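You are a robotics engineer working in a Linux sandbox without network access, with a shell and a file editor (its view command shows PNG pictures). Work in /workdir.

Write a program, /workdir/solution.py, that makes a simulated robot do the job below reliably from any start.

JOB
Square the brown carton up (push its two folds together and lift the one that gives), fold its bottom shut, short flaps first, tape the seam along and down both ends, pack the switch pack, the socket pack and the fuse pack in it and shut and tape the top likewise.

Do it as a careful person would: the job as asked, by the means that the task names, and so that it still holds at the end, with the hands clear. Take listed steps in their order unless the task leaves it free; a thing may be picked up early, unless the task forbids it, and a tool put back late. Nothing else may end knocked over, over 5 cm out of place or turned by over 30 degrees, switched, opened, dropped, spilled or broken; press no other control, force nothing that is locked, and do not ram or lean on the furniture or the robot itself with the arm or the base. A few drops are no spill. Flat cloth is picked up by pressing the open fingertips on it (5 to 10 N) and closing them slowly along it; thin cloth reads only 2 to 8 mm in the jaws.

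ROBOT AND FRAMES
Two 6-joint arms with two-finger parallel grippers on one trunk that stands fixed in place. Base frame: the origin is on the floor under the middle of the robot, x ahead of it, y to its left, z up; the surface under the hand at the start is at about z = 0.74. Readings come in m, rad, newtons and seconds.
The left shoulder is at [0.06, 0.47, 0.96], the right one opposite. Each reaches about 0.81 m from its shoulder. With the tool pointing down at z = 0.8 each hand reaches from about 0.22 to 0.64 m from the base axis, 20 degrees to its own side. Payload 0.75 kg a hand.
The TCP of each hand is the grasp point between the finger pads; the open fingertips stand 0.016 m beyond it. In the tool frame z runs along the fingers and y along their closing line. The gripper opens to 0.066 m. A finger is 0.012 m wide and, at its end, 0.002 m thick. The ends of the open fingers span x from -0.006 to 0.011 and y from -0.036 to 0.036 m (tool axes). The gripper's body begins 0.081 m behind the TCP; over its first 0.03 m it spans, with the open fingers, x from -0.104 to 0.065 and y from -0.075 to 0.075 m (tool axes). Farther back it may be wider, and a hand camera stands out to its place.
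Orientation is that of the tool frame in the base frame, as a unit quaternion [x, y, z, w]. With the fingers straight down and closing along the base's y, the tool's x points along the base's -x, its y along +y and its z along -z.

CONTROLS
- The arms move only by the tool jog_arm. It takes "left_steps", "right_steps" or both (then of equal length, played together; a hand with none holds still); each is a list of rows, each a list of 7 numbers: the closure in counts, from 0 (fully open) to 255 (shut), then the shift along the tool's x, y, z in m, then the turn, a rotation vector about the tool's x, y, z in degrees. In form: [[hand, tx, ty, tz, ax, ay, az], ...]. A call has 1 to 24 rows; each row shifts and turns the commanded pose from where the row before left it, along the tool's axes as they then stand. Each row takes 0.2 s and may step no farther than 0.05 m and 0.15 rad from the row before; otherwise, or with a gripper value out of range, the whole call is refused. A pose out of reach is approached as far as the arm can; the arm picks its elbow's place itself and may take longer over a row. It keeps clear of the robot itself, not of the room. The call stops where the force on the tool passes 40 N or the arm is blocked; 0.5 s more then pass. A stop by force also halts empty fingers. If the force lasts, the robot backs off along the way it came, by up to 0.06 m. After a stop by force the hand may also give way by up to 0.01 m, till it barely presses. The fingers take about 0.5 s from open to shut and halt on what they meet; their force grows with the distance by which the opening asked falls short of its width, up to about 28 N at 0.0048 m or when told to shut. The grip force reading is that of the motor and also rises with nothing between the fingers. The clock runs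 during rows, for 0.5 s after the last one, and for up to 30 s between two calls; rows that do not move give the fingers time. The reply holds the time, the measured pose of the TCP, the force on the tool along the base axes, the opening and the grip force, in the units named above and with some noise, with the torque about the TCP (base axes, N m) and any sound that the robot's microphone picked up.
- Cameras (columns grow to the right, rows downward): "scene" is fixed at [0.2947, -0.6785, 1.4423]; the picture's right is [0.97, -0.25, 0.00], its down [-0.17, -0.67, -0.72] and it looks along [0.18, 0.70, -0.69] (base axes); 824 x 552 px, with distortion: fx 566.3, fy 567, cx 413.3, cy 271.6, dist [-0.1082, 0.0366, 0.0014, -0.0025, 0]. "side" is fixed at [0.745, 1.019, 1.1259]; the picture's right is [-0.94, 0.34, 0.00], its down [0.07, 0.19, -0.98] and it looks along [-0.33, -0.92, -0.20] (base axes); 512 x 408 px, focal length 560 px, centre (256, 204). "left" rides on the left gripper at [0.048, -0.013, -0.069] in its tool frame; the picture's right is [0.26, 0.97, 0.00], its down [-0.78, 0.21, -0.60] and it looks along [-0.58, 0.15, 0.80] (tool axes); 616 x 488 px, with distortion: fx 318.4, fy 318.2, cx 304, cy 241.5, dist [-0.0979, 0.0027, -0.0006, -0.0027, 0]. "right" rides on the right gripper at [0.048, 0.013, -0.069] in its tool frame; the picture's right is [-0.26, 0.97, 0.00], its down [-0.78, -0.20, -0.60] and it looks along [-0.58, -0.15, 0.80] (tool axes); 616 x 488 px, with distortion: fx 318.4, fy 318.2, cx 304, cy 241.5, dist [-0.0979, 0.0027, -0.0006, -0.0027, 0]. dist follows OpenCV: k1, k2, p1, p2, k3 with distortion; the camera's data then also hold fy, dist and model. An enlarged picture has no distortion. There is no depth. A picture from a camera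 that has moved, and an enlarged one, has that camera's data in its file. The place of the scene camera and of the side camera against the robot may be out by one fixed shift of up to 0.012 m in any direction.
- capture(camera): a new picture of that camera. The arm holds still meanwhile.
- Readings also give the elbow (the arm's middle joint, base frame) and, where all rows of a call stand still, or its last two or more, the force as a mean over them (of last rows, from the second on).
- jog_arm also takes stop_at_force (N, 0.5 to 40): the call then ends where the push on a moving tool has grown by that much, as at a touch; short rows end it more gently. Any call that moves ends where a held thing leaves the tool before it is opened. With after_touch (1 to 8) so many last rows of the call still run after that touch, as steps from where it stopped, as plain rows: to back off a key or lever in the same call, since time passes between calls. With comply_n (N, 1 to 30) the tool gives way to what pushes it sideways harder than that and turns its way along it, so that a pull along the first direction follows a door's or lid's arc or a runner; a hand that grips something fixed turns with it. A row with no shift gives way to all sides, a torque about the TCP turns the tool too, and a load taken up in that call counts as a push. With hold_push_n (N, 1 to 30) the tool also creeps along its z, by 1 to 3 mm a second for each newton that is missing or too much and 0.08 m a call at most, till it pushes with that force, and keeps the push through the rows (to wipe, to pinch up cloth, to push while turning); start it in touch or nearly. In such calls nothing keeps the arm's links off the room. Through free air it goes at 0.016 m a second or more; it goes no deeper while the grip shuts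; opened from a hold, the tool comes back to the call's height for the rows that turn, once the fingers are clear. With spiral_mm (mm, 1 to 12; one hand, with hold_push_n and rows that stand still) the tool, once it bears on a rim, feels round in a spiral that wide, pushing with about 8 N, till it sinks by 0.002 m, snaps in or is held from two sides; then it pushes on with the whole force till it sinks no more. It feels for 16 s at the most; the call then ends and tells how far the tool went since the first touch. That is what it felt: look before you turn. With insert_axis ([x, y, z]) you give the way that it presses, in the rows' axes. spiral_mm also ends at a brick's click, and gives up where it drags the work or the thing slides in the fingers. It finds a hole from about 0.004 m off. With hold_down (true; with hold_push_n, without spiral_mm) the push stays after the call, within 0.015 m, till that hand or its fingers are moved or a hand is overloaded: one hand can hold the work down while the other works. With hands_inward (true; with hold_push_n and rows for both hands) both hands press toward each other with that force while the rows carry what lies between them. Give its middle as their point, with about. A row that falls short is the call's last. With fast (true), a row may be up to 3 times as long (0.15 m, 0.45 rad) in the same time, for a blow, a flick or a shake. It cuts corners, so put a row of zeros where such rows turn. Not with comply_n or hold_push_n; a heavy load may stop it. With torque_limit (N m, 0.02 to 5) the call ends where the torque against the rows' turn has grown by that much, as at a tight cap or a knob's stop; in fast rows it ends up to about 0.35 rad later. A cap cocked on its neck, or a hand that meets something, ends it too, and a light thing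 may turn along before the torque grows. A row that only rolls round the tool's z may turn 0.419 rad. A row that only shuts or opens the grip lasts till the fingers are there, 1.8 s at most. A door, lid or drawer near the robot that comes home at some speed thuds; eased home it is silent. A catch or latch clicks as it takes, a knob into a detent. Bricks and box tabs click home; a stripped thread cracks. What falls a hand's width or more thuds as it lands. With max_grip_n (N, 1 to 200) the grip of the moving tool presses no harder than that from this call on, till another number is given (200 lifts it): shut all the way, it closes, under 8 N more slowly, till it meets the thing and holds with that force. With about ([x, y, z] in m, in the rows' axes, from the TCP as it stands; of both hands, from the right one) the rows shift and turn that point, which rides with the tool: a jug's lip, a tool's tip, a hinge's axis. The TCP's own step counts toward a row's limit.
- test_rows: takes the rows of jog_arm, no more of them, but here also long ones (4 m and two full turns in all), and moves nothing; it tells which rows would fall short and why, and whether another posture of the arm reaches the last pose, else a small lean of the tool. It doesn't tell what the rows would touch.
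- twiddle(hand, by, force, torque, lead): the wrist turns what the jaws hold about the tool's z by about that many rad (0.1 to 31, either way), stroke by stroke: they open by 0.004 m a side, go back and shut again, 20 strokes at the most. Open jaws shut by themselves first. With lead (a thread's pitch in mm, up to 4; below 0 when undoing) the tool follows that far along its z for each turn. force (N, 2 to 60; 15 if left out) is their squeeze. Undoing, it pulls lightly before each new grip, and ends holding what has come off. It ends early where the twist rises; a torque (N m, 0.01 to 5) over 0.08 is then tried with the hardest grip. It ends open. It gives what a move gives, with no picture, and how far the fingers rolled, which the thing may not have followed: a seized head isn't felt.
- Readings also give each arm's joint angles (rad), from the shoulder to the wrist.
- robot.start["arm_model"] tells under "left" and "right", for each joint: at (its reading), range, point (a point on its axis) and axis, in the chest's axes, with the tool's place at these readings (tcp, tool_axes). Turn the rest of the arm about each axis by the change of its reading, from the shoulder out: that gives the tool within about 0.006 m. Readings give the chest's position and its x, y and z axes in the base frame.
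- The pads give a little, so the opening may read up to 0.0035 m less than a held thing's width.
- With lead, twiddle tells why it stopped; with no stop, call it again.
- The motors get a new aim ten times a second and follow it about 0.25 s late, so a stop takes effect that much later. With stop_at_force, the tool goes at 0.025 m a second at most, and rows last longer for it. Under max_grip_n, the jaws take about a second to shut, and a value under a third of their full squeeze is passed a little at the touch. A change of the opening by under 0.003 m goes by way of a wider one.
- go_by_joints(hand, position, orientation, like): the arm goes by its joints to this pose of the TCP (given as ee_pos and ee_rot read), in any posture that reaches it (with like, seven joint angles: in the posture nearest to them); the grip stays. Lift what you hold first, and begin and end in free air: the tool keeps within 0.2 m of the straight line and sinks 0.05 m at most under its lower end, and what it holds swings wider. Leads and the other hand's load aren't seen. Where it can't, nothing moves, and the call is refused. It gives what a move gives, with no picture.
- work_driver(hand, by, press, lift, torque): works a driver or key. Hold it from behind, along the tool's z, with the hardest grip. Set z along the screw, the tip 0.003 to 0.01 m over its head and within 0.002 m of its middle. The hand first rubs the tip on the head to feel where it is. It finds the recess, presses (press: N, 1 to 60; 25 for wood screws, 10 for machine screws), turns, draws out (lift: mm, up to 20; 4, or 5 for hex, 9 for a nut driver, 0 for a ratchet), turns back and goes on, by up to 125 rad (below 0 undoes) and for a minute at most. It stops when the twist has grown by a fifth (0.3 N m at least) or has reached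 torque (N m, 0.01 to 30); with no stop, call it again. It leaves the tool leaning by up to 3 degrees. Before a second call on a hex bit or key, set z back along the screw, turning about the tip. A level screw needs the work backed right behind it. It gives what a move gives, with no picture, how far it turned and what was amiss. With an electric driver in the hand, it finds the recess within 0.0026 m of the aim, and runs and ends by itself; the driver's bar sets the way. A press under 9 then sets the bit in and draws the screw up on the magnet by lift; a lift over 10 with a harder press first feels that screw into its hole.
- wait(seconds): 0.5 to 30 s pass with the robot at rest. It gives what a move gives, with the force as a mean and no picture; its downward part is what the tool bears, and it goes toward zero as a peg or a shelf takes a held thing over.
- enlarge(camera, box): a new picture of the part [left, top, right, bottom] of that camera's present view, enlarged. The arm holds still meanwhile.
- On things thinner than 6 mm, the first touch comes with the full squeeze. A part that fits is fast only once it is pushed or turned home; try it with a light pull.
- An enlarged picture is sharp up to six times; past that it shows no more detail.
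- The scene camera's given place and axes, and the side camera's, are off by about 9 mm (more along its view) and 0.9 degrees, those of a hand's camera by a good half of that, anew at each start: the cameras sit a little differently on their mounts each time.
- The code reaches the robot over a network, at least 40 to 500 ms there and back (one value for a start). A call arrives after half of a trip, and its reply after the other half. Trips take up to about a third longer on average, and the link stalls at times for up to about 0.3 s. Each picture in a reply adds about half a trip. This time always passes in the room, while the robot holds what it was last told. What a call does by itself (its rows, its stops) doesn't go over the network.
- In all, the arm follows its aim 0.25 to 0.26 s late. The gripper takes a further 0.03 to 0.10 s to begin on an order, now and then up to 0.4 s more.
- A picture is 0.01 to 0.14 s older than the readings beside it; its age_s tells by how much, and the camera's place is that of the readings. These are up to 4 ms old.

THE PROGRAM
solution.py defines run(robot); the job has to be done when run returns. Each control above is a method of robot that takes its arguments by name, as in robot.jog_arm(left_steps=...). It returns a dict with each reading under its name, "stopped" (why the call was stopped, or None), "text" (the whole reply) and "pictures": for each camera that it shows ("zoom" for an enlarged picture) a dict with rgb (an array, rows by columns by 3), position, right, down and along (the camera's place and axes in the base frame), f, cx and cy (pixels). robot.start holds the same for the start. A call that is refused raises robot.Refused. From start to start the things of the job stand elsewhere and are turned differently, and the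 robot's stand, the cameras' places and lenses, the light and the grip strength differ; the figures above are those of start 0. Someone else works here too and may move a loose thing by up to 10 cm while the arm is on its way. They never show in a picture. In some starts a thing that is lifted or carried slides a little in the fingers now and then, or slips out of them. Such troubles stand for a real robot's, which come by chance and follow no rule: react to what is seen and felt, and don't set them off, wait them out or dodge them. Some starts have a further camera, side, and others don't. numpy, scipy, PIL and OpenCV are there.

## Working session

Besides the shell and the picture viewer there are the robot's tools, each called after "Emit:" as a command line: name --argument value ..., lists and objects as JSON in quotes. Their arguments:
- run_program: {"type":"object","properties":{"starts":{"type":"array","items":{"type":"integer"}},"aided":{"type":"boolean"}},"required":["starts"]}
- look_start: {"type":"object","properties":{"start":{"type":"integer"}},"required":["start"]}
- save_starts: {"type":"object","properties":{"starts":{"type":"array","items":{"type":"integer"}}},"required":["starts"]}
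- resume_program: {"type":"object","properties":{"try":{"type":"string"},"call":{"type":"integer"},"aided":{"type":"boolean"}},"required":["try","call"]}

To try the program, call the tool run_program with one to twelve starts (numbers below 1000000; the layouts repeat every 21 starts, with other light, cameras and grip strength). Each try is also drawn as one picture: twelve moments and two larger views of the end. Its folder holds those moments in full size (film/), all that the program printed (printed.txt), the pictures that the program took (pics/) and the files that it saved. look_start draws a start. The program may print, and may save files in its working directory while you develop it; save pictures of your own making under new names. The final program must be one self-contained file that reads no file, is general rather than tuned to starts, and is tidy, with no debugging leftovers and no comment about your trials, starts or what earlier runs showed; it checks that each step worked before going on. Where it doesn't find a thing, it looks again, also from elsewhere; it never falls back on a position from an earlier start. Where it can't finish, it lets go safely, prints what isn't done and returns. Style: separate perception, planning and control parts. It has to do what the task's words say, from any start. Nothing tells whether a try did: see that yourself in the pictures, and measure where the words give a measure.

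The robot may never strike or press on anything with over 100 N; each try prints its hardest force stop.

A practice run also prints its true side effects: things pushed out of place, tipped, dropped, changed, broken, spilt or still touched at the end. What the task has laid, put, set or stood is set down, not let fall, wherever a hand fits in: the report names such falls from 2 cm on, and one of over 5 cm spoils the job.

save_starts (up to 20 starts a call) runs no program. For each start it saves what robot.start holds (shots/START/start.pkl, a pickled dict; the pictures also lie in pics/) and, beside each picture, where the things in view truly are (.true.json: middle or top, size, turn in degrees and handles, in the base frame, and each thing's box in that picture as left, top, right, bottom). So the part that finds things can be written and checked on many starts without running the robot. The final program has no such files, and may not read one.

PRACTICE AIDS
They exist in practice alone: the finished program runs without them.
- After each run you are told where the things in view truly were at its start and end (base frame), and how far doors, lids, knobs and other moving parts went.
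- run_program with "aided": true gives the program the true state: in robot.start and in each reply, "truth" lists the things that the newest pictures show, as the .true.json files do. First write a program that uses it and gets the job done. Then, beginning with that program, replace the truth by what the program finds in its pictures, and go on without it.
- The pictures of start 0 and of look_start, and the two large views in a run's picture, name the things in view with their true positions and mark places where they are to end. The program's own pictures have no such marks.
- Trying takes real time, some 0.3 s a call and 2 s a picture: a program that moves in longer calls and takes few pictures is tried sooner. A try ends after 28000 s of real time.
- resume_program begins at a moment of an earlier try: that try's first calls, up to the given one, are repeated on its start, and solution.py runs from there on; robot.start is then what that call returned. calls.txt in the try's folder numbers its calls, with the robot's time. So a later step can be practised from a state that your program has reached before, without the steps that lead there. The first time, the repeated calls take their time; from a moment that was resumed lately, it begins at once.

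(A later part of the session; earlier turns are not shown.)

Emit:
run_program --starts '[49,54,55,56,57,58,59,60,61,62,63,64]' --aided false

```text
start 49: the program ran to its end; ended at 1140 s after 497 calls; force stops 0; side effects: none; picture: runs/082_start49/film.png
truly, at the start (base frame, m): brown carton middle [0.371, -0.064, 0.742], turned -77.0 degrees; switch pack middle [0.32, 0.227, 0.757], turned -6.0 degrees; brown carton inside top [0.328, -0.074, 0.818], turned -77.0 degrees; socket pack middle [0.502, 0.205, 0.759], turned -76.0 degrees; fuse pack middle [0.667, 0.234, 0.757], turned 73.0 degrees; brown carton left bottom flap middle [0.281, -0.049, 0.748], turned to 0.0 degrees (shut 90.0, open 0.0); brown carton front bottom flap middle [0.285, -0.084, 0.742], turned to 0.0 degrees (shut 90.0, open 0.0); brown carton left wall middle [0.363, -0.03, 0.748], turned to 2.0 degrees (shut 90.0, open 0.0); brown carton back bottom flap middle [0.32, -0.23, 0.751], turned to 0.0 degrees (shut 90.0, open 0.0); brown carton back wall middle [0.406, -0.21, 0.751], turned to 178.0 degrees (shut 90.0, open 0.0); brown carton right bottom flap middle [0.332, -0.263, 0.744], turned to -0.0 degrees (shut 90.0, open 0.0); brown carton left top flap middle [0.446, -0.01, 0.748], turned to 0.0 degrees (shut 90.0, open 0.0); brown carton front top flap middle [0.458, -0.043, 0.742], turned to 0.0 degrees (shut 90.0, open 0.0); brown carton right wall middle [0.414, -0.244, 0.744], turned to 2.0 degrees (shut 90.0, open 0.0); brown carton back top flap middle [0.493, -0.189, 0.751], turned to 0.0 degrees (shut 90.0, open 0.0); brown carton right top flap middle [0.497, -0.224, 0.744], turned to -0.0 degrees (shut 90.0, open 0.0)
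truly, at the end (base frame, m): brown carton middle [0.432, -0.029, 0.792], turned -40.0 degrees; switch pack middle [0.42, -0.121, 0.764], turned -40.0 degrees; brown carton inside top [0.383, -0.088, 0.748], turned -40.0 degrees; socket pack middle [0.419, -0.126, 0.8], turned -40.0 degrees; fuse pack middle [0.335, -0.053, 0.764], turned -41.0 degrees
truly, parts that move: brown carton left bottom flap turns from 90 (shut) to 0 (open) degrees: 0 at the start, 0 to 150.9 on the way, 89.7 at the end; brown carton front bottom flap turns from 90 (shut) to 0 (open) degrees: 0 at the start, -1.5 to 90.4 on the way, 90 at the end; brown carton left wall turns from 90 (shut) to 0 (open) degrees: 2 at the start, 2 to 135 on the way, 89.1 at the end; brown carton back bottom flap turns from 90 (shut) to 0 (open) degrees: 0 at the start, -1.7 to 90.4 on the way, 90 at the end; brown carton back wall turns from 90 (shut) to 0 (open) degrees: 178 at the start, 45 to 178 on the way, 90.9 at the end; brown carton right bottom flap turns from 90 (shut) to 0 (open) degrees: -0 at the start, -0 to 151.2 on the way, 89.7 at the end; brown carton left top flap turns from 90 (shut) to 0 (open) degrees: 0 at the start, -102.5 to 98.1 on the way, 89.9 at the end; brown carton front top flap turns from 90 (shut) to 0 (open) degrees: 0 at the start, -31 to 90.3 on the way, 90.2 at the end
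== 0 look the table over @0 0s 
== 1 square the carton up @42 72s 
== 2 stand the carton bottom up @68 113s 
== 3 fold the bottom shut @85 138s 
== 4 tape the bottom @122 199s 
  strip |rrr|r|rrrr|rrrrrr|r|||r||||||r|||s (-9 0 -3) lateral 0 0
== 5 stand the carton on its bottom @199 323s 
== 6 open the top flaps wide @215 353s 
== 7 pack the switch pack @252 414s 
== 8 pack the socket pack @274 502s 
== 9 pack the fuse pack @301 539s 
== 10 fold the top shut @334 580s 
== 11 tape the top @403 651s 
  strip |rrr||rrrrr|rrrrrr|r|||r|r|||||r|s (-10 0 -3) lateral 0 0
end @495

start 54: the program ran to its end; ended at 473 s after 211 calls; force stops 0; side effects: none; picture: runs/082_start54/film.png
truly, at the start (base frame, m): brown carton middle [0.345, 0.039, 0.742], turned -90.0 degrees; switch pack middle [0.257, 0.225, 0.757], turned 121.0 degrees; brown carton inside top [0.3, 0.039, 0.818], turned -90.0 degrees; socket pack middle [0.49, 0.264, 0.759], turned -150.0 degrees; fuse pack middle [0.582, 0.066, 0.757], turned 155.0 degrees; brown carton back wall middle [0.344, -0.111, 0.751], turned to 178.0 degrees (shut 90.0, open 0.0); brown carton back top flap middle [0.433, -0.111, 0.751], turned to 0.0 degrees (shut 90.0, open 0.0); brown carton right wall middle [0.344, -0.146, 0.744], turned to 2.0 degrees (shut 90.0, open 0.0); brown carton back bottom flap middle [0.255, -0.111, 0.751], turned to 0.0 degrees (shut 90.0, open 0.0); brown carton right top flap middle [0.429, -0.146, 0.744], turned to -0.0 degrees (shut 90.0, open 0.0); brown carton right bottom flap middle [0.259, -0.146, 0.744], turned to -0.0 degrees (shut 90.0, open 0.0); brown carton left wall middle [0.345, 0.074, 0.748], turned to 2.0 degrees (shut 90.0, open 0.0); brown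 carton front top flap middle [0.433, 0.039, 0.742], turned to 0.0 degrees (shut 90.0, open 0.0); brown carton front bottom flap middle [0.256, 0.039, 0.742], turned to 0.0 degrees (shut 90.0, open 0.0); brown carton left top flap middle [0.43, 0.074, 0.748], turned to 0.0 degrees (shut 90.0, open 0.0); brown carton left bottom flap middle [0.26, 0.074, 0.748], turned to 0.0 degrees (shut 90.0, open 0.0)
truly, at the end (base frame, m): brown carton middle [0.333, -0.143, 0.866], turned -36.0 degrees; switch pack middle [0.257, 0.225, 0.757], turned 121.0 degrees; brown carton inside top [0.378, -0.081, 0.911], turned -36.0 degrees; socket pack middle [0.49, 0.264, 0.759], turned -150.0 degrees; fuse pack middle [0.582, 0.066, 0.757], turned 155.0 degrees; brown carton right bottom flap middle [0.439, -0.124, 0.913], turned to 90.0 degrees (shut 90.0, open 0.0); brown carton front bottom flap middle [0.355, -0.112, 0.917], turned to 90.3 degrees (shut 90.0, open 0.0); brown carton right wall middle [0.47, -0.147, 0.866], turned to 88.8 degrees (shut 90.0, open 0.0); brown carton back bottom flap middle [0.403, -0.051, 0.917], turned to 90.3 degrees (shut 90.0, open 0.0); brown carton left bottom flap middle [0.319, -0.038, 0.913], turned to 90.4 degrees (shut 90.0, open 0.0); red tape gun middle [0.521, -0.308, 0.789], turned 58.0 degrees; brown carton back wall middle [0.426, -0.02, 0.866], turned to 91.2 degrees (shut 90.0, open 0.0)
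truly, parts that move: brown carton back wall turns from 90 (shut) to 0 (open) degrees: 178 at the start, 45 to 178 on the way, 91.2 at the end; brown carton back top flap turns from 90 (shut) to 0 (open) degrees: 0 at the start, -2.7 to 3.5 on the way, 0.7 at the end; brown carton right wall turns from 90 (shut) to 0 (open) degrees: 2 at the start, 2 to 135 on the way, 88.8 at the end; brown carton back bottom flap turns from 90 (shut) to 0 (open) degrees: 0 at the start, -1.5 to 90.3 on the way, 90.3 at the end; brown carton right top flap turns from 90 (shut) to 0 (open) degrees: -0 at the start, -0 to -0 on the way, 0 at the end; brown carton right bottom flap turns from 90 (shut) to 0 (open) degrees: -0 at the start, -0 to 149.9 on the way, 90 at the end; brown carton left wall turns from 90 (shut) to 0 (open) degrees: 2 at the start, 2 to 135 on the way, 88.8 at the end; brown carton front top flap turns from 90 (shut) to 0 (open) degrees: 0 at the start, -0.4 to 8.4 on the way, 1.1 at the end
== 0 look the table over @0 0s 
== 1 square the carton up @40 77s 
== 2 stand the carton bottom up @80 144s 
== 3 fold the bottom shut @95 165s 
== 4 tape the bottom @132 209s 
  strip |rrr|r|rrr|rrrrrrr|r|||r|r||||r|s (-7 0 -1) lateral 0 0
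194 ['lay_back:2497', 'tape'] STOP stopped in row 2 (right hand): the held thing left the tool; the commanded pose is now the measured one
209 see lying n5 q[0.27, 0.32, 0.34, 0.29, 0.08] 3s None
TROUBLE Failure('not seen') [('tape', 2546), ('find_gun', 2067), ('find_lying', 2816), ('judge', 2789)]
end @209

start 55: the program ran to its end; ended at 1280 s after 532 calls; force stops 0; side effects: none; picture: runs/082_start55/film.png
truly, at the start (base frame, m): brown carton middle [0.315, -0.094, 0.742], turned -74.0 degrees; switch pack middle [0.381, 0.132, 0.757], turned 96.0 degrees; brown carton inside top [0.272, -0.106, 0.818], turned -74.0 degrees; socket pack middle [0.524, 0.126, 0.759], turned -124.0 degrees; fuse pack middle [0.595, -0.111, 0.757], turned -54.0 degrees; brown carton back wall middle [0.356, -0.238, 0.751], turned to 178.0 degrees (shut 90.0, open 0.0); brown carton back bottom flap middle [0.27, -0.263, 0.751], turned to 0.0 degrees (shut 90.0, open 0.0); brown carton left wall middle [0.305, -0.06, 0.748], turned to 2.0 degrees (shut 90.0, open 0.0); brown carton front bottom flap middle [0.229, -0.119, 0.742], turned to 0.0 degrees (shut 90.0, open 0.0); brown carton left bottom flap middle [0.223, -0.084, 0.748], turned to 0.0 degrees (shut 90.0, open 0.0); brown carton right wall middle [0.366, -0.272, 0.744], turned to 2.0 degrees (shut 90.0, open 0.0); brown carton back top flap middle [0.441, -0.214, 0.751], turned to 0.0 degrees (shut 90.0, open 0.0); brown carton right bottom flap middle [0.284, -0.295, 0.744], turned to -0.0 degrees (shut 90.0, open 0.0); brown carton front top flap middle [0.4, -0.07, 0.742], turned to 0.0 degrees (shut 90.0, open 0.0); brown carton left top flap middle [0.387, -0.037, 0.748],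 turned to 0.0 degrees (shut 90.0, open 0.0); brown carton right top flap middle [0.447, -0.249, 0.744], turned to -0.0 degrees (shut 90.0, open 0.0)
truly, at the end (base frame, m): brown carton middle [0.419, -0.025, 0.792], turned -39.0 degrees; switch pack middle [0.41, -0.116, 0.764], turned 142.0 degrees; brown carton inside top [0.371, -0.084, 0.748], turned -39.0 degrees; socket pack middle [0.411, -0.116, 0.8], turned -36.0 degrees; fuse pack middle [0.324, -0.05, 0.764], turned -38.0 degrees
truly, parts that move: brown carton back wall turns from 90 (shut) to 0 (open) degrees: 178 at the start, 45 to 178 on the way, 92.3 at the end; brown carton back bottom flap turns from 90 (shut) to 0 (open) degrees: 0 at the start, -1.3 to 90.4 on the way, 90 at the end; brown carton left wall turns from 90 (shut) to 0 (open) degrees: 2 at the start, 2 to 135 on the way, 87.7 at the end; brown carton front bottom flap turns from 90 (shut) to 0 (open) degrees: 0 at the start, -0.9 to 90.4 on the way, 90 at the end; brown carton left bottom flap turns from 90 (shut) to 0 (open) degrees: 0 at the start, 0 to 149.8 on the way, 89.7 at the end; brown carton right wall turns from 90 (shut) to 0 (open) degrees: 2 at the start, 2 to 135 on the way, 87.7 at the end; brown carton back top flap turns from 90 (shut) to 0 (open) degrees: 0 at the start, -31.6 to 90.3 on the way, 90 at the end; brown carton right bottom flap turns from 90 (shut) to 0 (open) degrees: -0 at the start, -0 to 150.8 on the way, 89.7 at the end
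== 0 look the table over @0 0s 
== 1 square the carton up @40 89s 
== 2 stand the carton bottom up @103 189s 
== 3 fold the bottom shut @118 210s 
== 4 tape the bottom @155 255s 
  strip |rrr||rrrr|rrrrrrr|r||||r|||||r|||s (-4 0 -1) lateral 0 0
== 5 stand the carton on its bottom @237 407s 
== 6 open the top flaps wide @253 484s 
== 7 pack the switch pack @290 518s 
== 8 pack the socket pack @311 546s 
== 9 pack the fuse pack @336 582s 
== 10 fold the top shut @368 619s 
== 11 tape the top @437 695s 
  strip |rrr|r|rrr|rrrrrr|r|||r||||||r|||srs (-8 0 -3) lateral 0 0
end @530

start 56: the program ran to its end; ended at 1076 s after 496 calls; force stops 0; side effects: none; picture: runs/082_start56/film.png
truly, at the start (base frame, m): brown carton middle [0.422, -0.093, 0.742], turned -86.0 degrees; switch pack middle [0.364, 0.114, 0.757], turned -40.0 degrees; brown carton inside top [0.378, -0.096, 0.818], turned -86.0 degrees; socket pack middle [0.512, 0.14, 0.759], turned 134.0 degrees; fuse pack middle [0.654, 0.108, 0.757], turned -80.0 degrees; brown carton back bottom flap middle [0.344, -0.249, 0.751], turned to 0.0 degrees (shut 90.0, open 0.0); brown carton front bottom flap middle [0.334, -0.1, 0.742], turned to 0.0 degrees (shut 90.0, open 0.0); brown carton left bottom flap middle [0.335, -0.064, 0.748], turned to 0.0 degrees (shut 90.0, open 0.0); brown carton right bottom flap middle [0.351, -0.284, 0.744], turned to -0.0 degrees (shut 90.0, open 0.0); brown carton back wall middle [0.433, -0.243, 0.751], turned to 178.0 degrees (shut 90.0, open 0.0); brown carton left wall middle [0.42, -0.058, 0.748], turned to 2.0 degrees (shut 90.0, open 0.0); brown carton right wall middle [0.436, -0.278, 0.744], turned to 2.0 degrees (shut 90.0, open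 0.0); brown carton back top flap middle [0.522, -0.236, 0.751], turned to 0.0 degrees (shut 90.0, open 0.0); brown carton front top flap middle [0.511, -0.087, 0.742], turned to 0.0 degrees (shut 90.0, open 0.0); brown carton left top flap middle [0.505, -0.052, 0.748], turned to 0.0 degrees (shut 90.0, open 0.0); brown carton right top flap middle [0.52, -0.272, 0.744], turned to -0.0 degrees (shut 90.0, open 0.0)
truly, at the end (base frame, m): brown carton middle [0.436, -0.028, 0.792], turned -46.0 degrees; switch pack middle [0.414, -0.111, 0.764], turned 132.0 degrees; brown carton inside top [0.381, -0.082, 0.748], turned -46.0 degrees; socket pack middle [0.418, -0.115, 0.8], turned 132.0 degrees; fuse pack middle [0.333, -0.037, 0.764], turned -47.0 degrees
truly, parts that move: brown carton back bottom flap turns from 90 (shut) to 0 (open) degrees: 0 at the start, -1.8 to 90.3 on the way, 90 at the end; brown carton front bottom flap turns from 90 (shut) to 0 (open) degrees: 0 at the start, -1.5 to 90.3 on the way, 90 at the end; brown carton left bottom flap turns from 90 (shut) to 0 (open) degrees: 0 at the start, 0 to 150 on the way, 89.7 at the end; brown carton right bottom flap turns from 90 (shut) to 0 (open) degrees: -0 at the start, -0 to 149.9 on the way, 89.7 at the end; brown carton back wall turns from 90 (shut) to 0 (open) degrees: 178 at the start, 45 to 178 on the way, 88.6 at the end; brown carton left wall turns from 90 (shut) to 0 (open) degrees: 2 at the start, 2 to 135 on the way, 91.4 at the end; brown carton right wall turns from 90 (shut) to 0 (open) degrees: 2 at the start, 2 to 135 on the way, 91.4 at the end; brown carton back top flap turns from 90 (shut) to 0 (open) degrees: 0 at the start, -31.5 to 90.3 on the way, 90 at the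 end
== 0 look the table over @0 0s 
== 1 square the carton up @40 73s 
== 2 stand the carton bottom up @82 132s 
== 3 fold the bottom shut @99 157s 
== 4 tape the bottom @136 216s 
  strip |rr|r|r|rrrr|rrrrrr||||r|||||r||||s (-11 0 -8) lateral 0 0
== 5 stand the carton on its bottom @217 336s 
== 6 open the top flaps wide @232 362s 
== 7 pack the switch pack @269 430s 
== 8 pack the socket pack @291 512s 
== 9 pack the fuse pack @319 548s 
== 10 fold the top shut @343 578s 
370 ['tuck:2442', 'fold_top'] STOP stopped in row 2 (right hand): the held thing left the tool; the commanded pose is now the measured one
== 11 tape the top @413 648s 
  strip |rrr|r|rrrr|rrrrrr|r|||r||||||r|||srs (-14 0 -8) lateral 0 0
end @494

start 57: the program ran to its end; ended at 1096 s after 500 calls; force stops 0; side effects: none; picture: runs/082_start57/film.png
truly, at the start (base frame, m): brown carton middle [0.373, -0.151, 0.742], turned -87.0 degrees; switch pack middle [0.343, 0.049, 0.757], turned -156.0 degrees; brown carton inside top [0.328, -0.153, 0.818], turned -87.0 degrees; socket pack middle [0.6, 0.036, 0.759], turned 21.0 degrees; fuse pack middle [0.458, 0.089, 0.757], turned -103.0 degrees; brown carton back wall middle [0.382, -0.3, 0.751], turned to 178.0 degrees (shut 90.0, open 0.0); brown carton back top flap middle [0.47, -0.295, 0.751], turned to 0.0 degrees (shut 90.0, open 0.0); brown carton left wall middle [0.371, -0.116, 0.748], turned to 2.0 degrees (shut 90.0, open 0.0); brown carton front top flap middle [0.462, -0.145, 0.742], turned to 0.0 degrees (shut 90.0, open 0.0); brown carton left top flap middle [0.456, -0.111, 0.748], turned to 0.0 degrees (shut 90.0, open 0.0); brown carton back bottom flap middle [0.293, -0.305, 0.751], turned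 to 0.0 degrees (shut 90.0, open 0.0); brown carton front bottom flap middle [0.284, -0.156, 0.742], turned to 0.0 degrees (shut 90.0, open 0.0); brown carton left bottom flap middle [0.286, -0.12, 0.748], turned to 0.0 degrees (shut 90.0, open 0.0); red tape gun middle [0.503, -0.471, 0.769], turned 12.0 degrees; carton leaflet middle [0.8, -0.21, 0.873], turned -87.0 degrees
truly, at the end (base frame, m): brown carton middle [0.431, -0.01, 0.792], turned -43.0 degrees; switch pack middle [0.416, -0.099, 0.764], turned -44.0 degrees; brown carton inside top [0.379, -0.066, 0.748], turned -43.0 degrees; socket pack middle [0.417, -0.1, 0.8], turned -43.0 degrees; fuse pack middle [0.337, -0.028, 0.764], turned -43.0 degrees
truly, parts that move: brown carton back wall turns from 90 (shut) to 0 (open) degrees: 178 at the start, 45 to 178 on the way, 92.1 at the end; brown carton back top flap turns from 90 (shut) to 0 (open) degrees: 0 at the start, -33.4 to 90.3 on the way, 90.1 at the end; brown carton left wall turns from 90 (shut) to 0 (open) degrees: 2 at the start, 2 to 135 on the way, 87.9 at the end; brown carton front top flap turns from 90 (shut) to 0 (open) degrees: 0 at the start, -31.2 to 90.3 on the way, 90.2 at the end; brown carton left top flap turns from 90 (shut) to 0 (open) degrees: 0 at the start, -103.4 to 99 on the way, 89.9 at the end; brown carton back bottom flap turns from 90 (shut) to 0 (open) degrees: 0 at the start, -1.5 to 90.3 on the way, 90 at the end; brown carton front bottom flap turns from 90 (shut) to 0 (open) degrees: 0 at the start, -1.5 to 90.3 on the way, 90 at the end; brown carton left bottom flap turns from 90 (shut) to 0 (open) degrees: 0 at the start, 0 to 150.1 on the way, 89.7 at the end
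== 0 look the table over @0 0s 
== 1 square the carton up @40 85s 
== 2 stand the carton bottom up @103 183s 
== 3 fold the bottom shut @118 202s 
== 4 tape the bottom @155 245s 
  strip |rrr|r|rrr|rrrrrrr|r|||r||r||||r|s (-8 0 -2) lateral 0 0
== 5 stand the carton on its bottom @231 352s 
== 6 open the top flaps wide @247 408s 
== 7 pack the switch pack @284 491s 
== 8 pack the socket pack @306 518s 
== 9 pack the fuse pack @331 549s 
== 10 fold the top shut @358 583s 
== 11 tape the top @425 647s 
  strip |rrr|r|rrr|rrrrrr|r|||r|r|||||r|s (-8 0 -2) lateral 0 0
end @498

start 58: the program ran to its end; ended at 737 s after 312 calls; force stops 0; side effects: none; picture: runs/082_start58/film.png
truly, at the start (base frame, m): brown carton middle [0.307, -0.133, 0.742], turned -85.0 degrees; switch pack middle [0.241, 0.068, 0.757], turned 128.0 degrees; brown carton inside top [0.262, -0.137, 0.818], turned -85.0 degrees; socket pack middle [0.392, 0.076, 0.759], turned -18.0 degrees; fuse pack middle [0.602, -0.17, 0.757], turned 92.0 degrees; red tape gun middle [0.443, -0.465, 0.769], turned 16.0 degrees; brown carton right top flap middle [0.408, -0.31, 0.744], turned to -0.0 degrees (shut 90.0, open 0.0); brown carton back top flap middle [0.408, -0.275, 0.751], turned to 0.0 degrees (shut 90.0, open 0.0); brown carton left wall middle [0.303, -0.098, 0.748], turned to 2.0 degrees (shut 90.0, open 0.0); brown carton right wall middle [0.323, -0.318, 0.744], turned to 2.0 degrees (shut 90.0, open 0.0); brown carton left bottom flap middle [0.219, -0.106, 0.748], turned to 0.0 degrees (shut 90.0, open 0.0); brown carton back wall middle [0.32, -0.283, 0.751], turned to 178.0 degrees (shut 90.0, open 0.0); brown carton left top flap middle [0.388, -0.091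, 0.748], turned to 0.0 degrees (shut 90.0, open 0.0); brown carton front bottom flap middle [0.218, -0.141, 0.742], turned to 0.0 degrees (shut 90.0, open 0.0); brown carton front top flap middle [0.395, -0.125, 0.742], turned to 0.0 degrees (shut 90.0, open 0.0); brown carton right bottom flap middle [0.238, -0.325, 0.744], turned to -0.0 degrees (shut 90.0, open 0.0)
truly, at the end (base frame, m): brown carton middle [0.437, -0.005, 0.792], turned -44.0 degrees; switch pack middle [0.223, 0.127, 0.757], turned 98.0 degrees; brown carton inside top [0.384, -0.06, 0.748], turned -44.0 degrees; socket pack middle [0.465, 0.133, 0.759], turned -17.0 degrees; fuse pack middle [0.544, 0.005, 0.757], turned 136.0 degrees; brown carton right top flap middle [0.491, -0.161, 0.858], turned to -60.9 degrees (shut 90.0, open 0.0); red tape gun middle [0.45, -0.466, 0.769], turned 14.0 degrees; brown carton back top flap middle [0.326, -0.127, 0.88], turned to -17.4 degrees (shut 90.0, open 0.0); brown carton front top flap middle [0.444, 0.003, 0.88], turned to -16.2 degrees (shut 90.0, open 0.0)
truly, parts that move: brown carton right top flap turns from 90 (shut) to 0 (open) degrees: -0 at the start, -104.7 to -0 on the way, -60.9 at the end; brown carton back top flap turns from 90 (shut) to 0 (open) degrees: 0 at the start, -34.5 to 3.1 on the way, -17.4 at the end; brown carton left wall turns from 90 (shut) to 0 (open) degrees: 2 at the start, 2 to 135 on the way, 88.4 at the end; brown carton right wall turns from 90 (shut) to 0 (open) degrees: 2 at the start, 2 to 135 on the way, 88.4 at the end; brown carton left bottom flap turns from 90 (shut) to 0 (open) degrees: 0 at the start, 0 to 150 on the way, 89.8 at the end; brown carton back wall turns from 90 (shut) to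 0 (open) degrees: 178 at the start, 45 to 178 on the way, 91.6 at the end; brown carton left top flap turns from 90 (shut) to 0 (open) degrees: 0 at the start, -103.6 to 0 on the way, -60.4 at the end; brown carton front bottom flap turns from 90 (shut) to 0 (open) degrees: 0 at the start, 0 to 90.3 on the way, 90.1 at the end
== 0 look the table over @0 0s 
== 1 square the carton up @40 77s 
== 2 stand the carton bottom up @106 181s 
== 3 fold the bottom shut @121 201s 
== 4 tape the bottom @158 247s 
  strip |rrr||rrrrr|rrrrrr|r|||r|||||r||||s (-11 0 -6) lateral 0 0
== 5 stand the carton on its bottom @238 388s 
== 6 open the top flaps wide @253 471s 
== 7 pack the switch pack @290 506s 
TROUBLE Failure('the switch pack is not in the carton') [('<lambda>', 2129), ('pack', 2480)]
end @310

start 59: the program ran to its end; ended at 1411 s after 576 calls; force stops 0; side effects: none; picture: runs/082_start59/film.png
truly, at the start (base frame, m): brown carton middle [0.357, -0.008, 0.742], turned -79.0 degrees; switch pack middle [0.311, 0.213, 0.757], turned -65.0 degrees; brown carton inside top [0.313, -0.017, 0.818], turned -79.0 degrees; socket pack middle [0.501, 0.269, 0.759], turned 165.0 degrees; fuse pack middle [0.559, 0.078, 0.757], turned -102.0 degrees; brown carton left bottom flap middle [0.267, 0.01, 0.748], turned to 0.0 degrees (shut 90.0, open 0.0); brown carton front bottom flap middle [0.27, -0.025, 0.742], turned to 0.0 degrees (shut 90.0, open 0.0); brown carton left wall middle [0.35, 0.026, 0.748], turned to 2.0 degrees (shut 90.0, open 0.0); brown carton back bottom flap middle [0.299, -0.172, 0.751], turned to 0.0 degrees (shut 90.0, open 0.0); brown carton back wall middle [0.386, -0.155, 0.751], turned to 178.0 degrees (shut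 90.0, open 0.0); brown carton left top flap middle [0.433, 0.043, 0.748], turned to 0.0 degrees (shut 90.0, open 0.0); brown carton right bottom flap middle [0.309, -0.206, 0.744], turned to -0.0 degrees (shut 90.0, open 0.0); brown carton front top flap middle [0.444, 0.009, 0.742], turned to 0.0 degrees (shut 90.0, open 0.0); brown carton right wall middle [0.393, -0.19, 0.744], turned to 2.0 degrees (shut 90.0, open 0.0); brown carton back top flap middle [0.473, -0.138, 0.751], turned to 0.0 degrees (shut 90.0, open 0.0); brown carton right top flap middle [0.476, -0.173, 0.744], turned to -0.0 degrees (shut 90.0, open 0.0)
truly, at the end (base frame, m): brown carton middle [0.432, -0.003, 0.792], turned -37.0 degrees; switch pack middle [0.423, -0.093, 0.764], turned -39.0 degrees; brown carton inside top [0.386, -0.064, 0.748], turned -37.0 degrees; socket pack middle [0.423, -0.092, 0.8], turned 142.0 degrees; fuse pack middle [0.336, -0.03, 0.764], turned -37.0 degrees; red tape gun middle [0.438, -0.32, 0.769], turned 0.0 degrees
truly, parts that move: brown carton left bottom flap turns from 90 (shut) to 0 (open) degrees: 0 at the start, 0 to 150.1 on the way, 89.7 at the end; brown carton front bottom flap turns from 90 (shut) to 0 (open) degrees: 0 at the start, -0.9 to 90.4 on the way, 90 at the end; brown carton left wall turns from 90 (shut) to 0 (open) degrees: 2 at the start, 2 to 135 on the way, 89.2 at the end; brown carton back bottom flap turns from 90 (shut) to 0 (open) degrees: 0 at the start, -1.3 to 90.4 on the way, 90 at the end; brown carton back wall turns from 90 (shut) to 0 (open) degrees: 178 at the start, 45 to 178 on the way, 90.8 at the end; brown carton left top flap turns from 90 (shut) to 0 (open) degrees: 0 at the start, -102.7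 to 98.5 on the way, 89.8 at the end; brown carton right bottom flap turns from 90 (shut) to 0 (open) degrees: -0 at the start, -0 to 150.5 on the way, 89.7 at the end; brown carton front top flap turns from 90 (shut) to 0 (open) degrees: 0 at the start, -31.6 to 90.3 on the way, 90.1 at the end
== 0 look the table over @0 0s 
== 1 square the carton up @40 75s 
== 2 stand the carton bottom up @87 157s 
== 3 fold the bottom shut @102 180s 
== 4 tape the bottom @139 228s 
  strip |rrr|r|rrr|rrrrrrr|r|||r|||||r||||s (-13 0 -5) lateral 0 0
== 5 stand the carton on its bottom @215 378s 
== 6 open the top flaps wide @231 454s 
== 7 pack the switch pack @269 489s 
== 8 pack the socket pack @290 519s 
== 9 pack the fuse pack @316 557s 
== 10 fold the top shut @351 600s 
380 ['tuck:2442', 'fold_top'] STOP stopped in row 2 (right hand): the held thing left the tool; the commanded pose is now the measured one
== 11 tape the top @423 679s 
  SNAG the roller does not get round the corner |rrr|r|rrr|rrrrrr|r| (-150 -5 2) (0 0 3) 
  strip |rsrr|r||rrrrr|rrrrrr|r|||r|r||||r|s (-14 0 -4) lateral 0 0
end @574

start 60: the program ran to its end; ended at 1226 s after 545 calls; force stops 0; side effects: none; picture: runs/082_start60/film.png
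truly, at the start (base frame, m): brown carton middle [0.402, -0.021, 0.742], turned -75.0 degrees; switch pack middle [0.401, 0.191, 0.757], turned 82.0 degrees; brown carton inside top [0.359, -0.032, 0.818], turned -75.0 degrees; socket pack middle [0.656, 0.198, 0.759], turned 28.0 degrees; fuse pack middle [0.544, 0.17, 0.757], turned -80.0 degrees; brown carton front bottom flap middle [0.316, -0.043, 0.742], turned to 0.0 degrees (shut 90.0, open 0.0); brown carton left bottom flap middle [0.311, -0.008, 0.748], turned to 0.0 degrees (shut 90.0, open 0.0); brown carton back bottom flap middle [0.354, -0.188, 0.751], turned to 0.0 degrees (shut 90.0, open 0.0); brown carton left wall middle [0.393, 0.013, 0.748], turned to 2.0 degrees (shut 90.0, open 0.0); brown carton right bottom flap middle [0.366, -0.221, 0.744], turned to -0.0 degrees (shut 90.0, open 0.0); brown carton back wall middle [0.44, -0.166, 0.751], turned to 178.0 degrees (shut 90.0, open 0.0); brown carton right wall middle [0.448, -0.2, 0.744], turned to 2.0 degrees (shut 90.0, open 0.0); brown carton left top flap middle [0.475, 0.034, 0.748], turned to 0.0 degrees (shut 90.0, open 0.0); brown carton front top flap middle [0.488, 0.001, 0.742], turned to 0.0 degrees (shut 90.0, open 0.0); brown carton back top flap middle [0.526, -0.144, 0.751], turned to 0.0 degrees (shut 90.0, open 0.0); brown carton right top flap middle [0.531, -0.179, 0.744], turned to -0.0 degrees (shut 90.0, open 0.0)
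truly, at the end (base frame, m): brown carton middle [0.431, -0.022, 0.792], turned -39.0 degrees; switch pack middle [0.418, -0.113, 0.764], turned 141.0 degrees; brown carton inside top [0.382, -0.081, 0.748], turned -39.0 degrees; socket pack middle [0.419, -0.114, 0.8], turned -39.0 degrees; fuse pack middle [0.338, -0.042, 0.764], turned -38.0 degrees
truly, parts that move: brown carton front bottom flap turns from 90 (shut) to 0 (open) degrees: 0 at the start, -0.3 to 90.3 on the way, 90 at the end; brown carton left bottom flap turns from 90 (shut) to 0 (open) degrees: 0 at the start, 0 to 150.1 on the way, 89.7 at the end; brown carton back bottom flap turns from 90 (shut) to 0 (open) degrees: 0 at the start, -0.4 to 90.3 on the way, 90 at the end; brown carton left wall turns from 90 (shut) to 0 (open) degrees: 2 at the start, 2 to 134.4 on the way, 88.5 at the end; brown carton right bottom flap turns from 90 (shut) to 0 (open) degrees: -0 at the start, -0 to 148.8 on the way, 89.7 at the end; brown carton back wall turns from 90 (shut) to 0 (open) degrees: 178 at the start, 45.6 to 178 on the way, 91.5 at the end; brown carton right wall turns from 90 (shut) to 0 (open) degrees: 2 at the start, 2 to 134.4 on the way, 88.5 at the end; brown carton left top flap turns from 90 (shut) to 0 (open) degrees: 0 at the start, -104.8 to 99.1 on the way, 89.9 at the end
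== 0 look the table over @0 0s 
== 1 square the carton up @40 78s 
== 2 stand the carton bottom up @87 149s 
== 3 fold the bottom shut @102 184s 
== 4 tape the bottom @139 229s 
  strip |rr||r|r|rrrr|rrrrrr|||||r||||r||||s (-8 0 -7) lateral 0 0
== 5 stand the carton on its bottom @219 350s 
== 6 open the top flaps wide @234 381s 
== 7 pack the switch pack @270 491s 
== 8 pack the socket pack @290 520s 
== 9 pack the fuse pack @314 555s 
== 10 fold the top shut @336 583s 
== 11 tape the top @403 653s 
  SNAG the carton is not felt where it was seen  (126 -5 11) (52 0 0) 
  strip |rsrr||r|r|rrrr|rrrrrr|r|||r|r|||||r|s (-9 0 -9) lateral 0 0
end @543

start 61: the program ran to its end; ended at 1234 s after 502 calls; force stops 0; side effects: none; picture: runs/082_start61/film.png
truly, at the start (base frame, m): brown carton middle [0.363, -0.089, 0.742], turned -87.0 degrees; switch pack middle [0.452, 0.158, 0.757], turned -175.0 degrees; brown carton inside top [0.318, -0.091, 0.818], turned -87.0 degrees; socket pack middle [0.611, 0.132, 0.759], turned 118.0 degrees; fuse pack middle [0.63, -0.096, 0.757], turned 72.0 degrees; brown carton left wall middle [0.361, -0.054, 0.748], turned to 2.0 degrees (shut 90.0, open 0.0); brown carton left bottom flap middle [0.276, -0.058, 0.748], turned to 0.0 degrees (shut 90.0, open 0.0); brown carton back bottom flap middle [0.282, -0.243, 0.751], turned to 0.0 degrees (shut 90.0, open 0.0); brown carton back wall middle [0.371, -0.239, 0.751], turned to 178.0 degrees (shut 90.0, open 0.0); brown carton left top flap middle [0.446, -0.049, 0.748], turned to 0.0 degrees (shut 90.0, open 0.0); brown carton front bottom flap middle [0.274, -0.094, 0.742], turned to 0.0 degrees (shut 90.0, open 0.0); brown carton right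 bottom flap middle [0.288, -0.278, 0.744], turned to -0.0 degrees (shut 90.0, open 0.0); brown carton right wall middle [0.373, -0.274, 0.744], turned to 2.0 degrees (shut 90.0, open 0.0); brown carton back top flap middle [0.46, -0.234, 0.751], turned to 0.0 degrees (shut 90.0, open 0.0); brown carton front top flap middle [0.451, -0.084, 0.742], turned to 0.0 degrees (shut 90.0, open 0.0); brown carton right top flap middle [0.458, -0.269, 0.744], turned to -0.0 degrees (shut 90.0, open 0.0)
truly, at the end (base frame, m): brown carton middle [0.43, -0.029, 0.792], turned -39.0 degrees; switch pack middle [0.42, -0.12, 0.764], turned 142.0 degrees; brown carton inside top [0.381, -0.088, 0.748], turned -39.0 degrees; socket pack middle [0.42, -0.12, 0.8], turned 141.0 degrees; fuse pack middle [0.335, -0.052, 0.764], turned 140.0 degrees; brown carton right top flap middle [0.44, -0.137, 0.839], turned to 89.9 degrees (shut 90.0, open 0.0); brown carton back top flap middle [0.361, -0.121, 0.843], turned to 90.0 degrees (shut 90.0, open 0.0); brown carton front top flap middle [0.406, -0.058, 0.843], turned to 90.2 degrees (shut 90.0, open 0.0); brown carton right wall middle [0.47, -0.161, 0.792], turned to 87.9 degrees (shut 90.0, open 0.0)
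truly, parts that move: brown carton left wall turns from 90 (shut) to 0 (open) degrees: 2 at the start, 2 to 135 on the way, 87.9 at the end; brown carton left bottom flap turns from 90 (shut) to 0 (open) degrees: 0 at the start, 0 to 150.3 on the way, 89.7 at the end; brown carton back bottom flap turns from 90 (shut) to 0 (open) degrees: 0 at the start, -0.9 to 90.4 on the way, 90 at the end; brown carton back wall turns from 90 (shut) to 0 (open) degrees: 178 at the start, 45 to 178 on the way, 92.1 at the end; brown carton left top flap turns from 90 (shut) to 0 (open) degrees: 0 at the start, -104.2 to 98.9 on the way, 89.9 at the end; brown carton front bottom flap turns from 90 (shut) to 0 (open) degrees: 0 at the start, -0.8 to 90.4 on the way, 90 at the end; brown carton right bottom flap turns from 90 (shut) to 0 (open) degrees: -0 at the start, -0 to 150.8 on the way, 89.7 at the end; brown carton right wall turns from 90 (shut) to 0 (open) degrees: 2 at the start, 2 to 135 on the way, 87.9 at the end
== 0 look the table over @0 0s 
== 1 square the carton up @40 82s 
== 2 stand the carton bottom up @76 137s 
== 3 fold the bottom shut @91 157s 
== 4 tape the bottom @128 222s 
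  strip |rrr|r|rrr|rrrrrrr|r|||r|r|||||r|s (-7 0 -2) lateral 0 0
== 5 stand the carton on its bottom @204 347s 
== 6 open the top flaps wide @218 375s 
== 7 pack the switch pack @256 491s 
== 8 pack the socket pack @278 523s 
== 9 pack the fuse pack @301 556s 
== 10 fold the top shut @335 602s 
363 ['tuck:2442', 'fold_top'] STOP stopped in row 2 (right hand): the held thing left the tool; the commanded pose is now the measured one
== 11 tape the top @406 679s 
  strip |rrr|r|rrr|rrrrrr|r|||r||r|||||r|s (-5 0 -4) lateral 0 0
end @500

start 62: the program ran to its end; ended at 1326 s after 552 calls; force stops 0; side effects: none; picture: runs/082_start62/film.png
truly, at the start (base frame, m): brown carton middle [0.455, -0.156, 0.742], turned -71.0 degrees; switch pack middle [0.344, 0.049, 0.757], turned 164.0 degrees; brown carton inside top [0.413, -0.17, 0.818], turned -71.0 degrees; socket pack middle [0.495, 0.086, 0.759], turned 5.0 degrees; fuse pack middle [0.639, -0.091, 0.757], turned -73.0 degrees; brown carton back bottom flap middle [0.418, -0.327, 0.751], turned to 0.0 degrees (shut 90.0, open 0.0); brown carton front bottom flap middle [0.371, -0.184, 0.742], turned to 0.0 degrees (shut 90.0, open 0.0); brown carton right bottom flap middle [0.433, -0.359, 0.744], turned to -0.0 degrees (shut 90.0, open 0.0); brown carton back wall middle [0.503, -0.298, 0.751], turned to 178.0 degrees (shut 90.0, open 0.0); brown carton left bottom flap middle [0.363, -0.15, 0.748], turned to 0.0 degrees (shut 90.0, open 0.0); brown carton right wall middle [0.514, -0.332, 0.744], turned to 2.0 degrees (shut 90.0, open 0.0); brown carton left wall middle [0.444, -0.123, 0.748], turned to 2.0 degrees (shut 90.0, open 0.0); brown carton back top flap middle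 [0.587, -0.27, 0.751], turned to 0.0 degrees (shut 90.0, open 0.0); brown carton right top flap middle [0.594, -0.305, 0.744], turned to -0.0 degrees (shut 90.0, open 0.0); brown carton front top flap middle [0.539, -0.128, 0.742], turned to 0.0 degrees (shut 90.0, open 0.0); brown carton left top flap middle [0.524, -0.096, 0.748], turned to 0.0 degrees (shut 90.0, open 0.0)
truly, at the end (base frame, m): brown carton middle [0.426, -0.032, 0.792], turned -41.0 degrees; switch pack middle [0.414, -0.122, 0.764], turned -41.0 degrees; brown carton inside top [0.375, -0.09, 0.748], turned -41.0 degrees; socket pack middle [0.416, -0.126, 0.8], turned -42.0 degrees; fuse pack middle [0.33, -0.052, 0.764], turned -41.0 degrees
truly, parts that move: brown carton back bottom flap turns from 90 (shut) to 0 (open) degrees: 0 at the start, -1.5 to 90.3 on the way, 90 at the end; brown carton front bottom flap turns from 90 (shut) to 0 (open) degrees: 0 at the start, -1.3 to 90.3 on the way, 90 at the end; brown carton right bottom flap turns from 90 (shut) to 0 (open) degrees: -0 at the start, -0 to 150.7 on the way, 89.7 at the end; brown carton back wall turns from 90 (shut) to 0 (open) degrees: 178 at the start, 45 to 178 on the way, 92.5 at the end; brown carton left bottom flap turns from 90 (shut) to 0 (open) degrees: 0 at the start, 0 to 149.8 on the way, 89.7 at the end; brown carton right wall turns from 90 (shut) to 0 (open) degrees: 2 at the start, 2 to 135 on the way, 87.5 at the end; brown carton left wall turns from 90 (shut) to 0 (open) degrees: 2 at the start, 2 to 135 on the way, 87.5 at the end; brown carton back top flap turns from 90 (shut) to 0 (open) degrees: 0 at the start, -33 to 90.3 on the way, 90 at the end
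== 0 look the table over @0 0s 
== 1 square the carton up @40 89s 
== 2 stand the carton bottom up @103 188s 
== 3 fold the bottom shut @118 208s 
== 4 tape the bottom @155 255s 
  strip |rrr|r|rrrr|rrrrrr|r|||r|||||r||||s (-12 0 -8) lateral 0 0
== 5 stand the carton on its bottom @234 400s 
== 6 open the top flaps wide @249 477s 
== 7 pack the switch pack @286 510s 
== 8 pack the socket pack @307 539s 
== 9 pack the fuse pack @349 593s 
== 10 fold the top shut @386 640s 
== 11 tape the top @456 712s 
  strip |rrr|r|rrr|rrrrrr||||r||||r||||sr|s (-13 0 -5) lateral 0 0
end @550

start 63: the program ran to its end; ended at 1198 s after 518 calls; force stops 0; side effects: none; picture: runs/082_start63/film.png
truly, at the start (base frame, m): brown carton middle [0.276, -0.046, 0.742], turned -81.0 degrees; switch pack middle [0.319, 0.161, 0.757], turned 91.0 degrees; brown carton inside top [0.232, -0.053, 0.818], turned -81.0 degrees; socket pack middle [0.468, 0.131, 0.759], turned -50.0 degrees; fuse pack middle [0.557, -0.043, 0.757], turned 97.0 degrees; brown carton back top flap middle [0.387, -0.18, 0.751], turned to 0.0 degrees (shut 90.0, open 0.0); brown carton right top flap middle [0.389, -0.215, 0.744], turned to -0.0 degrees (shut 90.0, open 0.0); brown carton back wall middle [0.3, -0.194, 0.751], turned to 178.0 degrees (shut 90.0, open 0.0); brown carton right wall middle [0.305, -0.229, 0.744], turned to 2.0 degrees (shut 90.0, open 0.0); brown carton front top flap middle [0.364, -0.032, 0.742], turned to 0.0 degrees (shut 90.0, open 0.0); brown carton back bottom flap middle [0.212, -0.208, 0.751], turned to 0.0 degrees (shut 90.0, open 0.0); brown carton right bottom flap middle [0.221, -0.242, 0.744], turned to -0.0 degrees (shut 90.0, open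 0.0); brown carton left top flap middle [0.354, 0.002, 0.748], turned to 0.0 degrees (shut 90.0, open 0.0); brown carton left wall middle [0.27, -0.011, 0.748], turned to 2.0 degrees (shut 90.0, open 0.0); brown carton front bottom flap middle [0.188, -0.06, 0.742], turned to 0.0 degrees (shut 90.0, open 0.0); brown carton left bottom flap middle [0.186, -0.025, 0.748], turned to 0.0 degrees (shut 90.0, open 0.0)
truly, at the end (base frame, m): brown carton middle [0.429, -0.027, 0.792], turned -39.0 degrees; switch pack middle [0.419, -0.118, 0.764], turned 140.0 degrees; brown carton inside top [0.381, -0.086, 0.748], turned -39.0 degrees; socket pack middle [0.417, -0.118, 0.8], turned -39.0 degrees; fuse pack middle [0.336, -0.05, 0.764], turned 141.0 degrees
truly, parts that move: brown carton back top flap turns from 90 (shut) to 0 (open) degrees: 0 at the start, -33.2 to 90.3 on the way, 90 at the end; brown carton right top flap turns from 90 (shut) to 0 (open) degrees: -0 at the start, -104.1 to 104.3 on the way, 89.9 at the end; brown carton back wall turns from 90 (shut) to 0 (open) degrees: 178 at the start, 45 to 178 on the way, 91.5 at the end; brown carton right wall turns from 90 (shut) to 0 (open) degrees: 2 at the start, 2 to 135 on the way, 88.5 at the end; brown carton front top flap turns from 90 (shut) to 0 (open) degrees: 0 at the start, -31.2 to 90.3 on the way, 90.2 at the end; brown carton back bottom flap turns from 90 (shut) to 0 (open) degrees: 0 at the start, -0.5 to 90.3 on the way, 90 at the end; brown carton right bottom flap turns from 90 (shut) to 0 (open) degrees: -0 at the start, -0 to 148.9 on the way, 89.7 at the end; brown carton left top flap turns from 90 (shut) to 0 (open) degrees: 0 at the start, -103.3 to 97 on the way, 89.9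 at the end
== 0 look the table over @0 0s 
== 1 square the carton up @40 79s 
== 2 stand the carton bottom up @96 168s 
== 3 fold the bottom shut @111 188s 
== 4 tape the bottom @148 233s 
  strip |rrr||rrrr|rrrrrr|r|||r|||||r||||s (-7 0 -6) lateral 0 0
== 5 stand the carton on its bottom @227 371s 
== 6 open the top flaps wide @242 450s 
== 7 pack the switch pack @279 484s 
== 8 pack the socket pack @303 513s 
== 9 pack the fuse pack @334 556s 
== 10 fold the top shut @359 588s 
== 11 tape the top @427 659s 
  strip |rrr|r|rrrr|rrrrrr|r|||r|r|||||r|s (-11 0 -6) lateral 0 0
end @516

start 64: the program ran to its end; ended at 1223 s after 550 calls; force stops 0; side effects: none; picture: runs/082_start64/film.png
truly, at the start (base frame, m): brown carton middle [0.306, -0.127, 0.742], turned -64.0 degrees; switch pack middle [0.352, 0.118, 0.757], turned 29.0 degrees; brown carton inside top [0.266, -0.147, 0.818], turned -64.0 degrees; socket pack middle [0.492, 0.094, 0.759], turned 74.0 degrees; fuse pack middle [0.589, 0.018, 0.757], turned -109.0 degrees; brown carton back wall middle [0.371, -0.263, 0.751], turned to 178.0 degrees (shut 90.0, open 0.0); brown carton left top flap middle [0.368, -0.059, 0.748], turned to 0.0 degrees (shut 90.0, open 0.0); brown carton back bottom flap middle [0.291, -0.301, 0.751], turned to 0.0 degrees (shut 90.0, open 0.0); brown carton right wall middle [0.386, -0.295, 0.744], turned to 2.0 degrees (shut 90.0, open 0.0); brown carton back top flap middle [0.451, -0.224, 0.751], turned to 0.0 degrees (shut 90.0, open 0.0); brown carton right bottom flap middle [0.309, -0.331, 0.744], turned to -0.0 degrees (shut 90.0, open 0.0); brown carton left wall middle [0.291, -0.096, 0.748], turned to 2.0 degrees (shut 90.0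, open 0.0); brown carton front top flap middle [0.387, -0.089, 0.742], turned to 0.0 degrees (shut 90.0, open 0.0); brown carton front bottom flap middle [0.226, -0.166, 0.742], turned to 0.0 degrees (shut 90.0, open 0.0); brown carton left bottom flap middle [0.215, -0.132, 0.748], turned to 0.0 degrees (shut 90.0, open 0.0); red tape gun middle [0.459, -0.463, 0.769], turned 8.0 degrees
truly, at the end (base frame, m): brown carton middle [0.434, -0.016, 0.792], turned -43.0 degrees; switch pack middle [0.413, -0.101, 0.764], turned 136.0 degrees; brown carton inside top [0.381, -0.072, 0.748], turned -43.0 degrees; socket pack middle [0.413, -0.103, 0.8], turned 136.0 degrees; fuse pack middle [0.334, -0.03, 0.764], turned -44.0 degrees; brown carton right top flap middle [0.435, -0.121, 0.839], turned to 89.9 degrees (shut 90.0, open 0.0); brown carton back top flap middle [0.353, -0.099, 0.843], turned to 90.0 degrees (shut 90.0, open 0.0)
truly, parts that move: brown carton back wall turns from 90 (shut) to 0 (open) degrees: 178 at the start, 45 to 178 on the way, 89.1 at the end; brown carton left top flap turns from 90 (shut) to 0 (open) degrees: 0 at the start, -103.3 to 98.5 on the way, 89.9 at the end; brown carton back bottom flap turns from 90 (shut) to 0 (open) degrees: 0 at the start, 0 to 90.4 on the way, 90 at the end; brown carton right wall turns from 90 (shut) to 0 (open) degrees: 2 at the start, 2 to 135 on the way, 90.9 at the end; brown carton back top flap turns from 90 (shut) to 0 (open) degrees: 0 at the start, -34.5 to 90.3 on the way, 90 at the end; brown carton right bottom flap turns from 90 (shut) to 0 (open) degrees: -0 at the start, -0 to 150.2 on the way, 89.7 at the end; brown carton left wall turns from 90 (shut) to 0 (open) degrees: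 2 at the start, 2 to 135 on the way, 90.9 at the end; brown carton front top flap turns from 90 (shut) to 0 (open) degrees: 0 at the start, -30.2 to 90.3 on the way, 90.2 at the end
== 0 look the table over @0 0s 
== 1 square the carton up @40 81s 
== 2 stand the carton bottom up @132 209s 
== 3 fold the bottom shut @147 229s 
== 4 tape the bottom @184 271s 
  strip |rrr||rrrrr|rrrrrr|r|||r|||||r||||s (-16 0 -6) lateral 0 0
== 5 stand the carton on its bottom @264 449s 
== 6 open the top flaps wide @280 477s 
== 7 pack the switch pack @317 510s 
== 8 pack the socket pack @340 541s 
== 9 pack the fuse pack @368 577s 
== 10 fold the top shut @401 616s 
== 11 tape the top @469 685s 
  strip |rsrsrrr|r|rrrr|rrrrrr|r|||r|r|||||r|s (-14 0 -9) lateral 0 0
end @548
```

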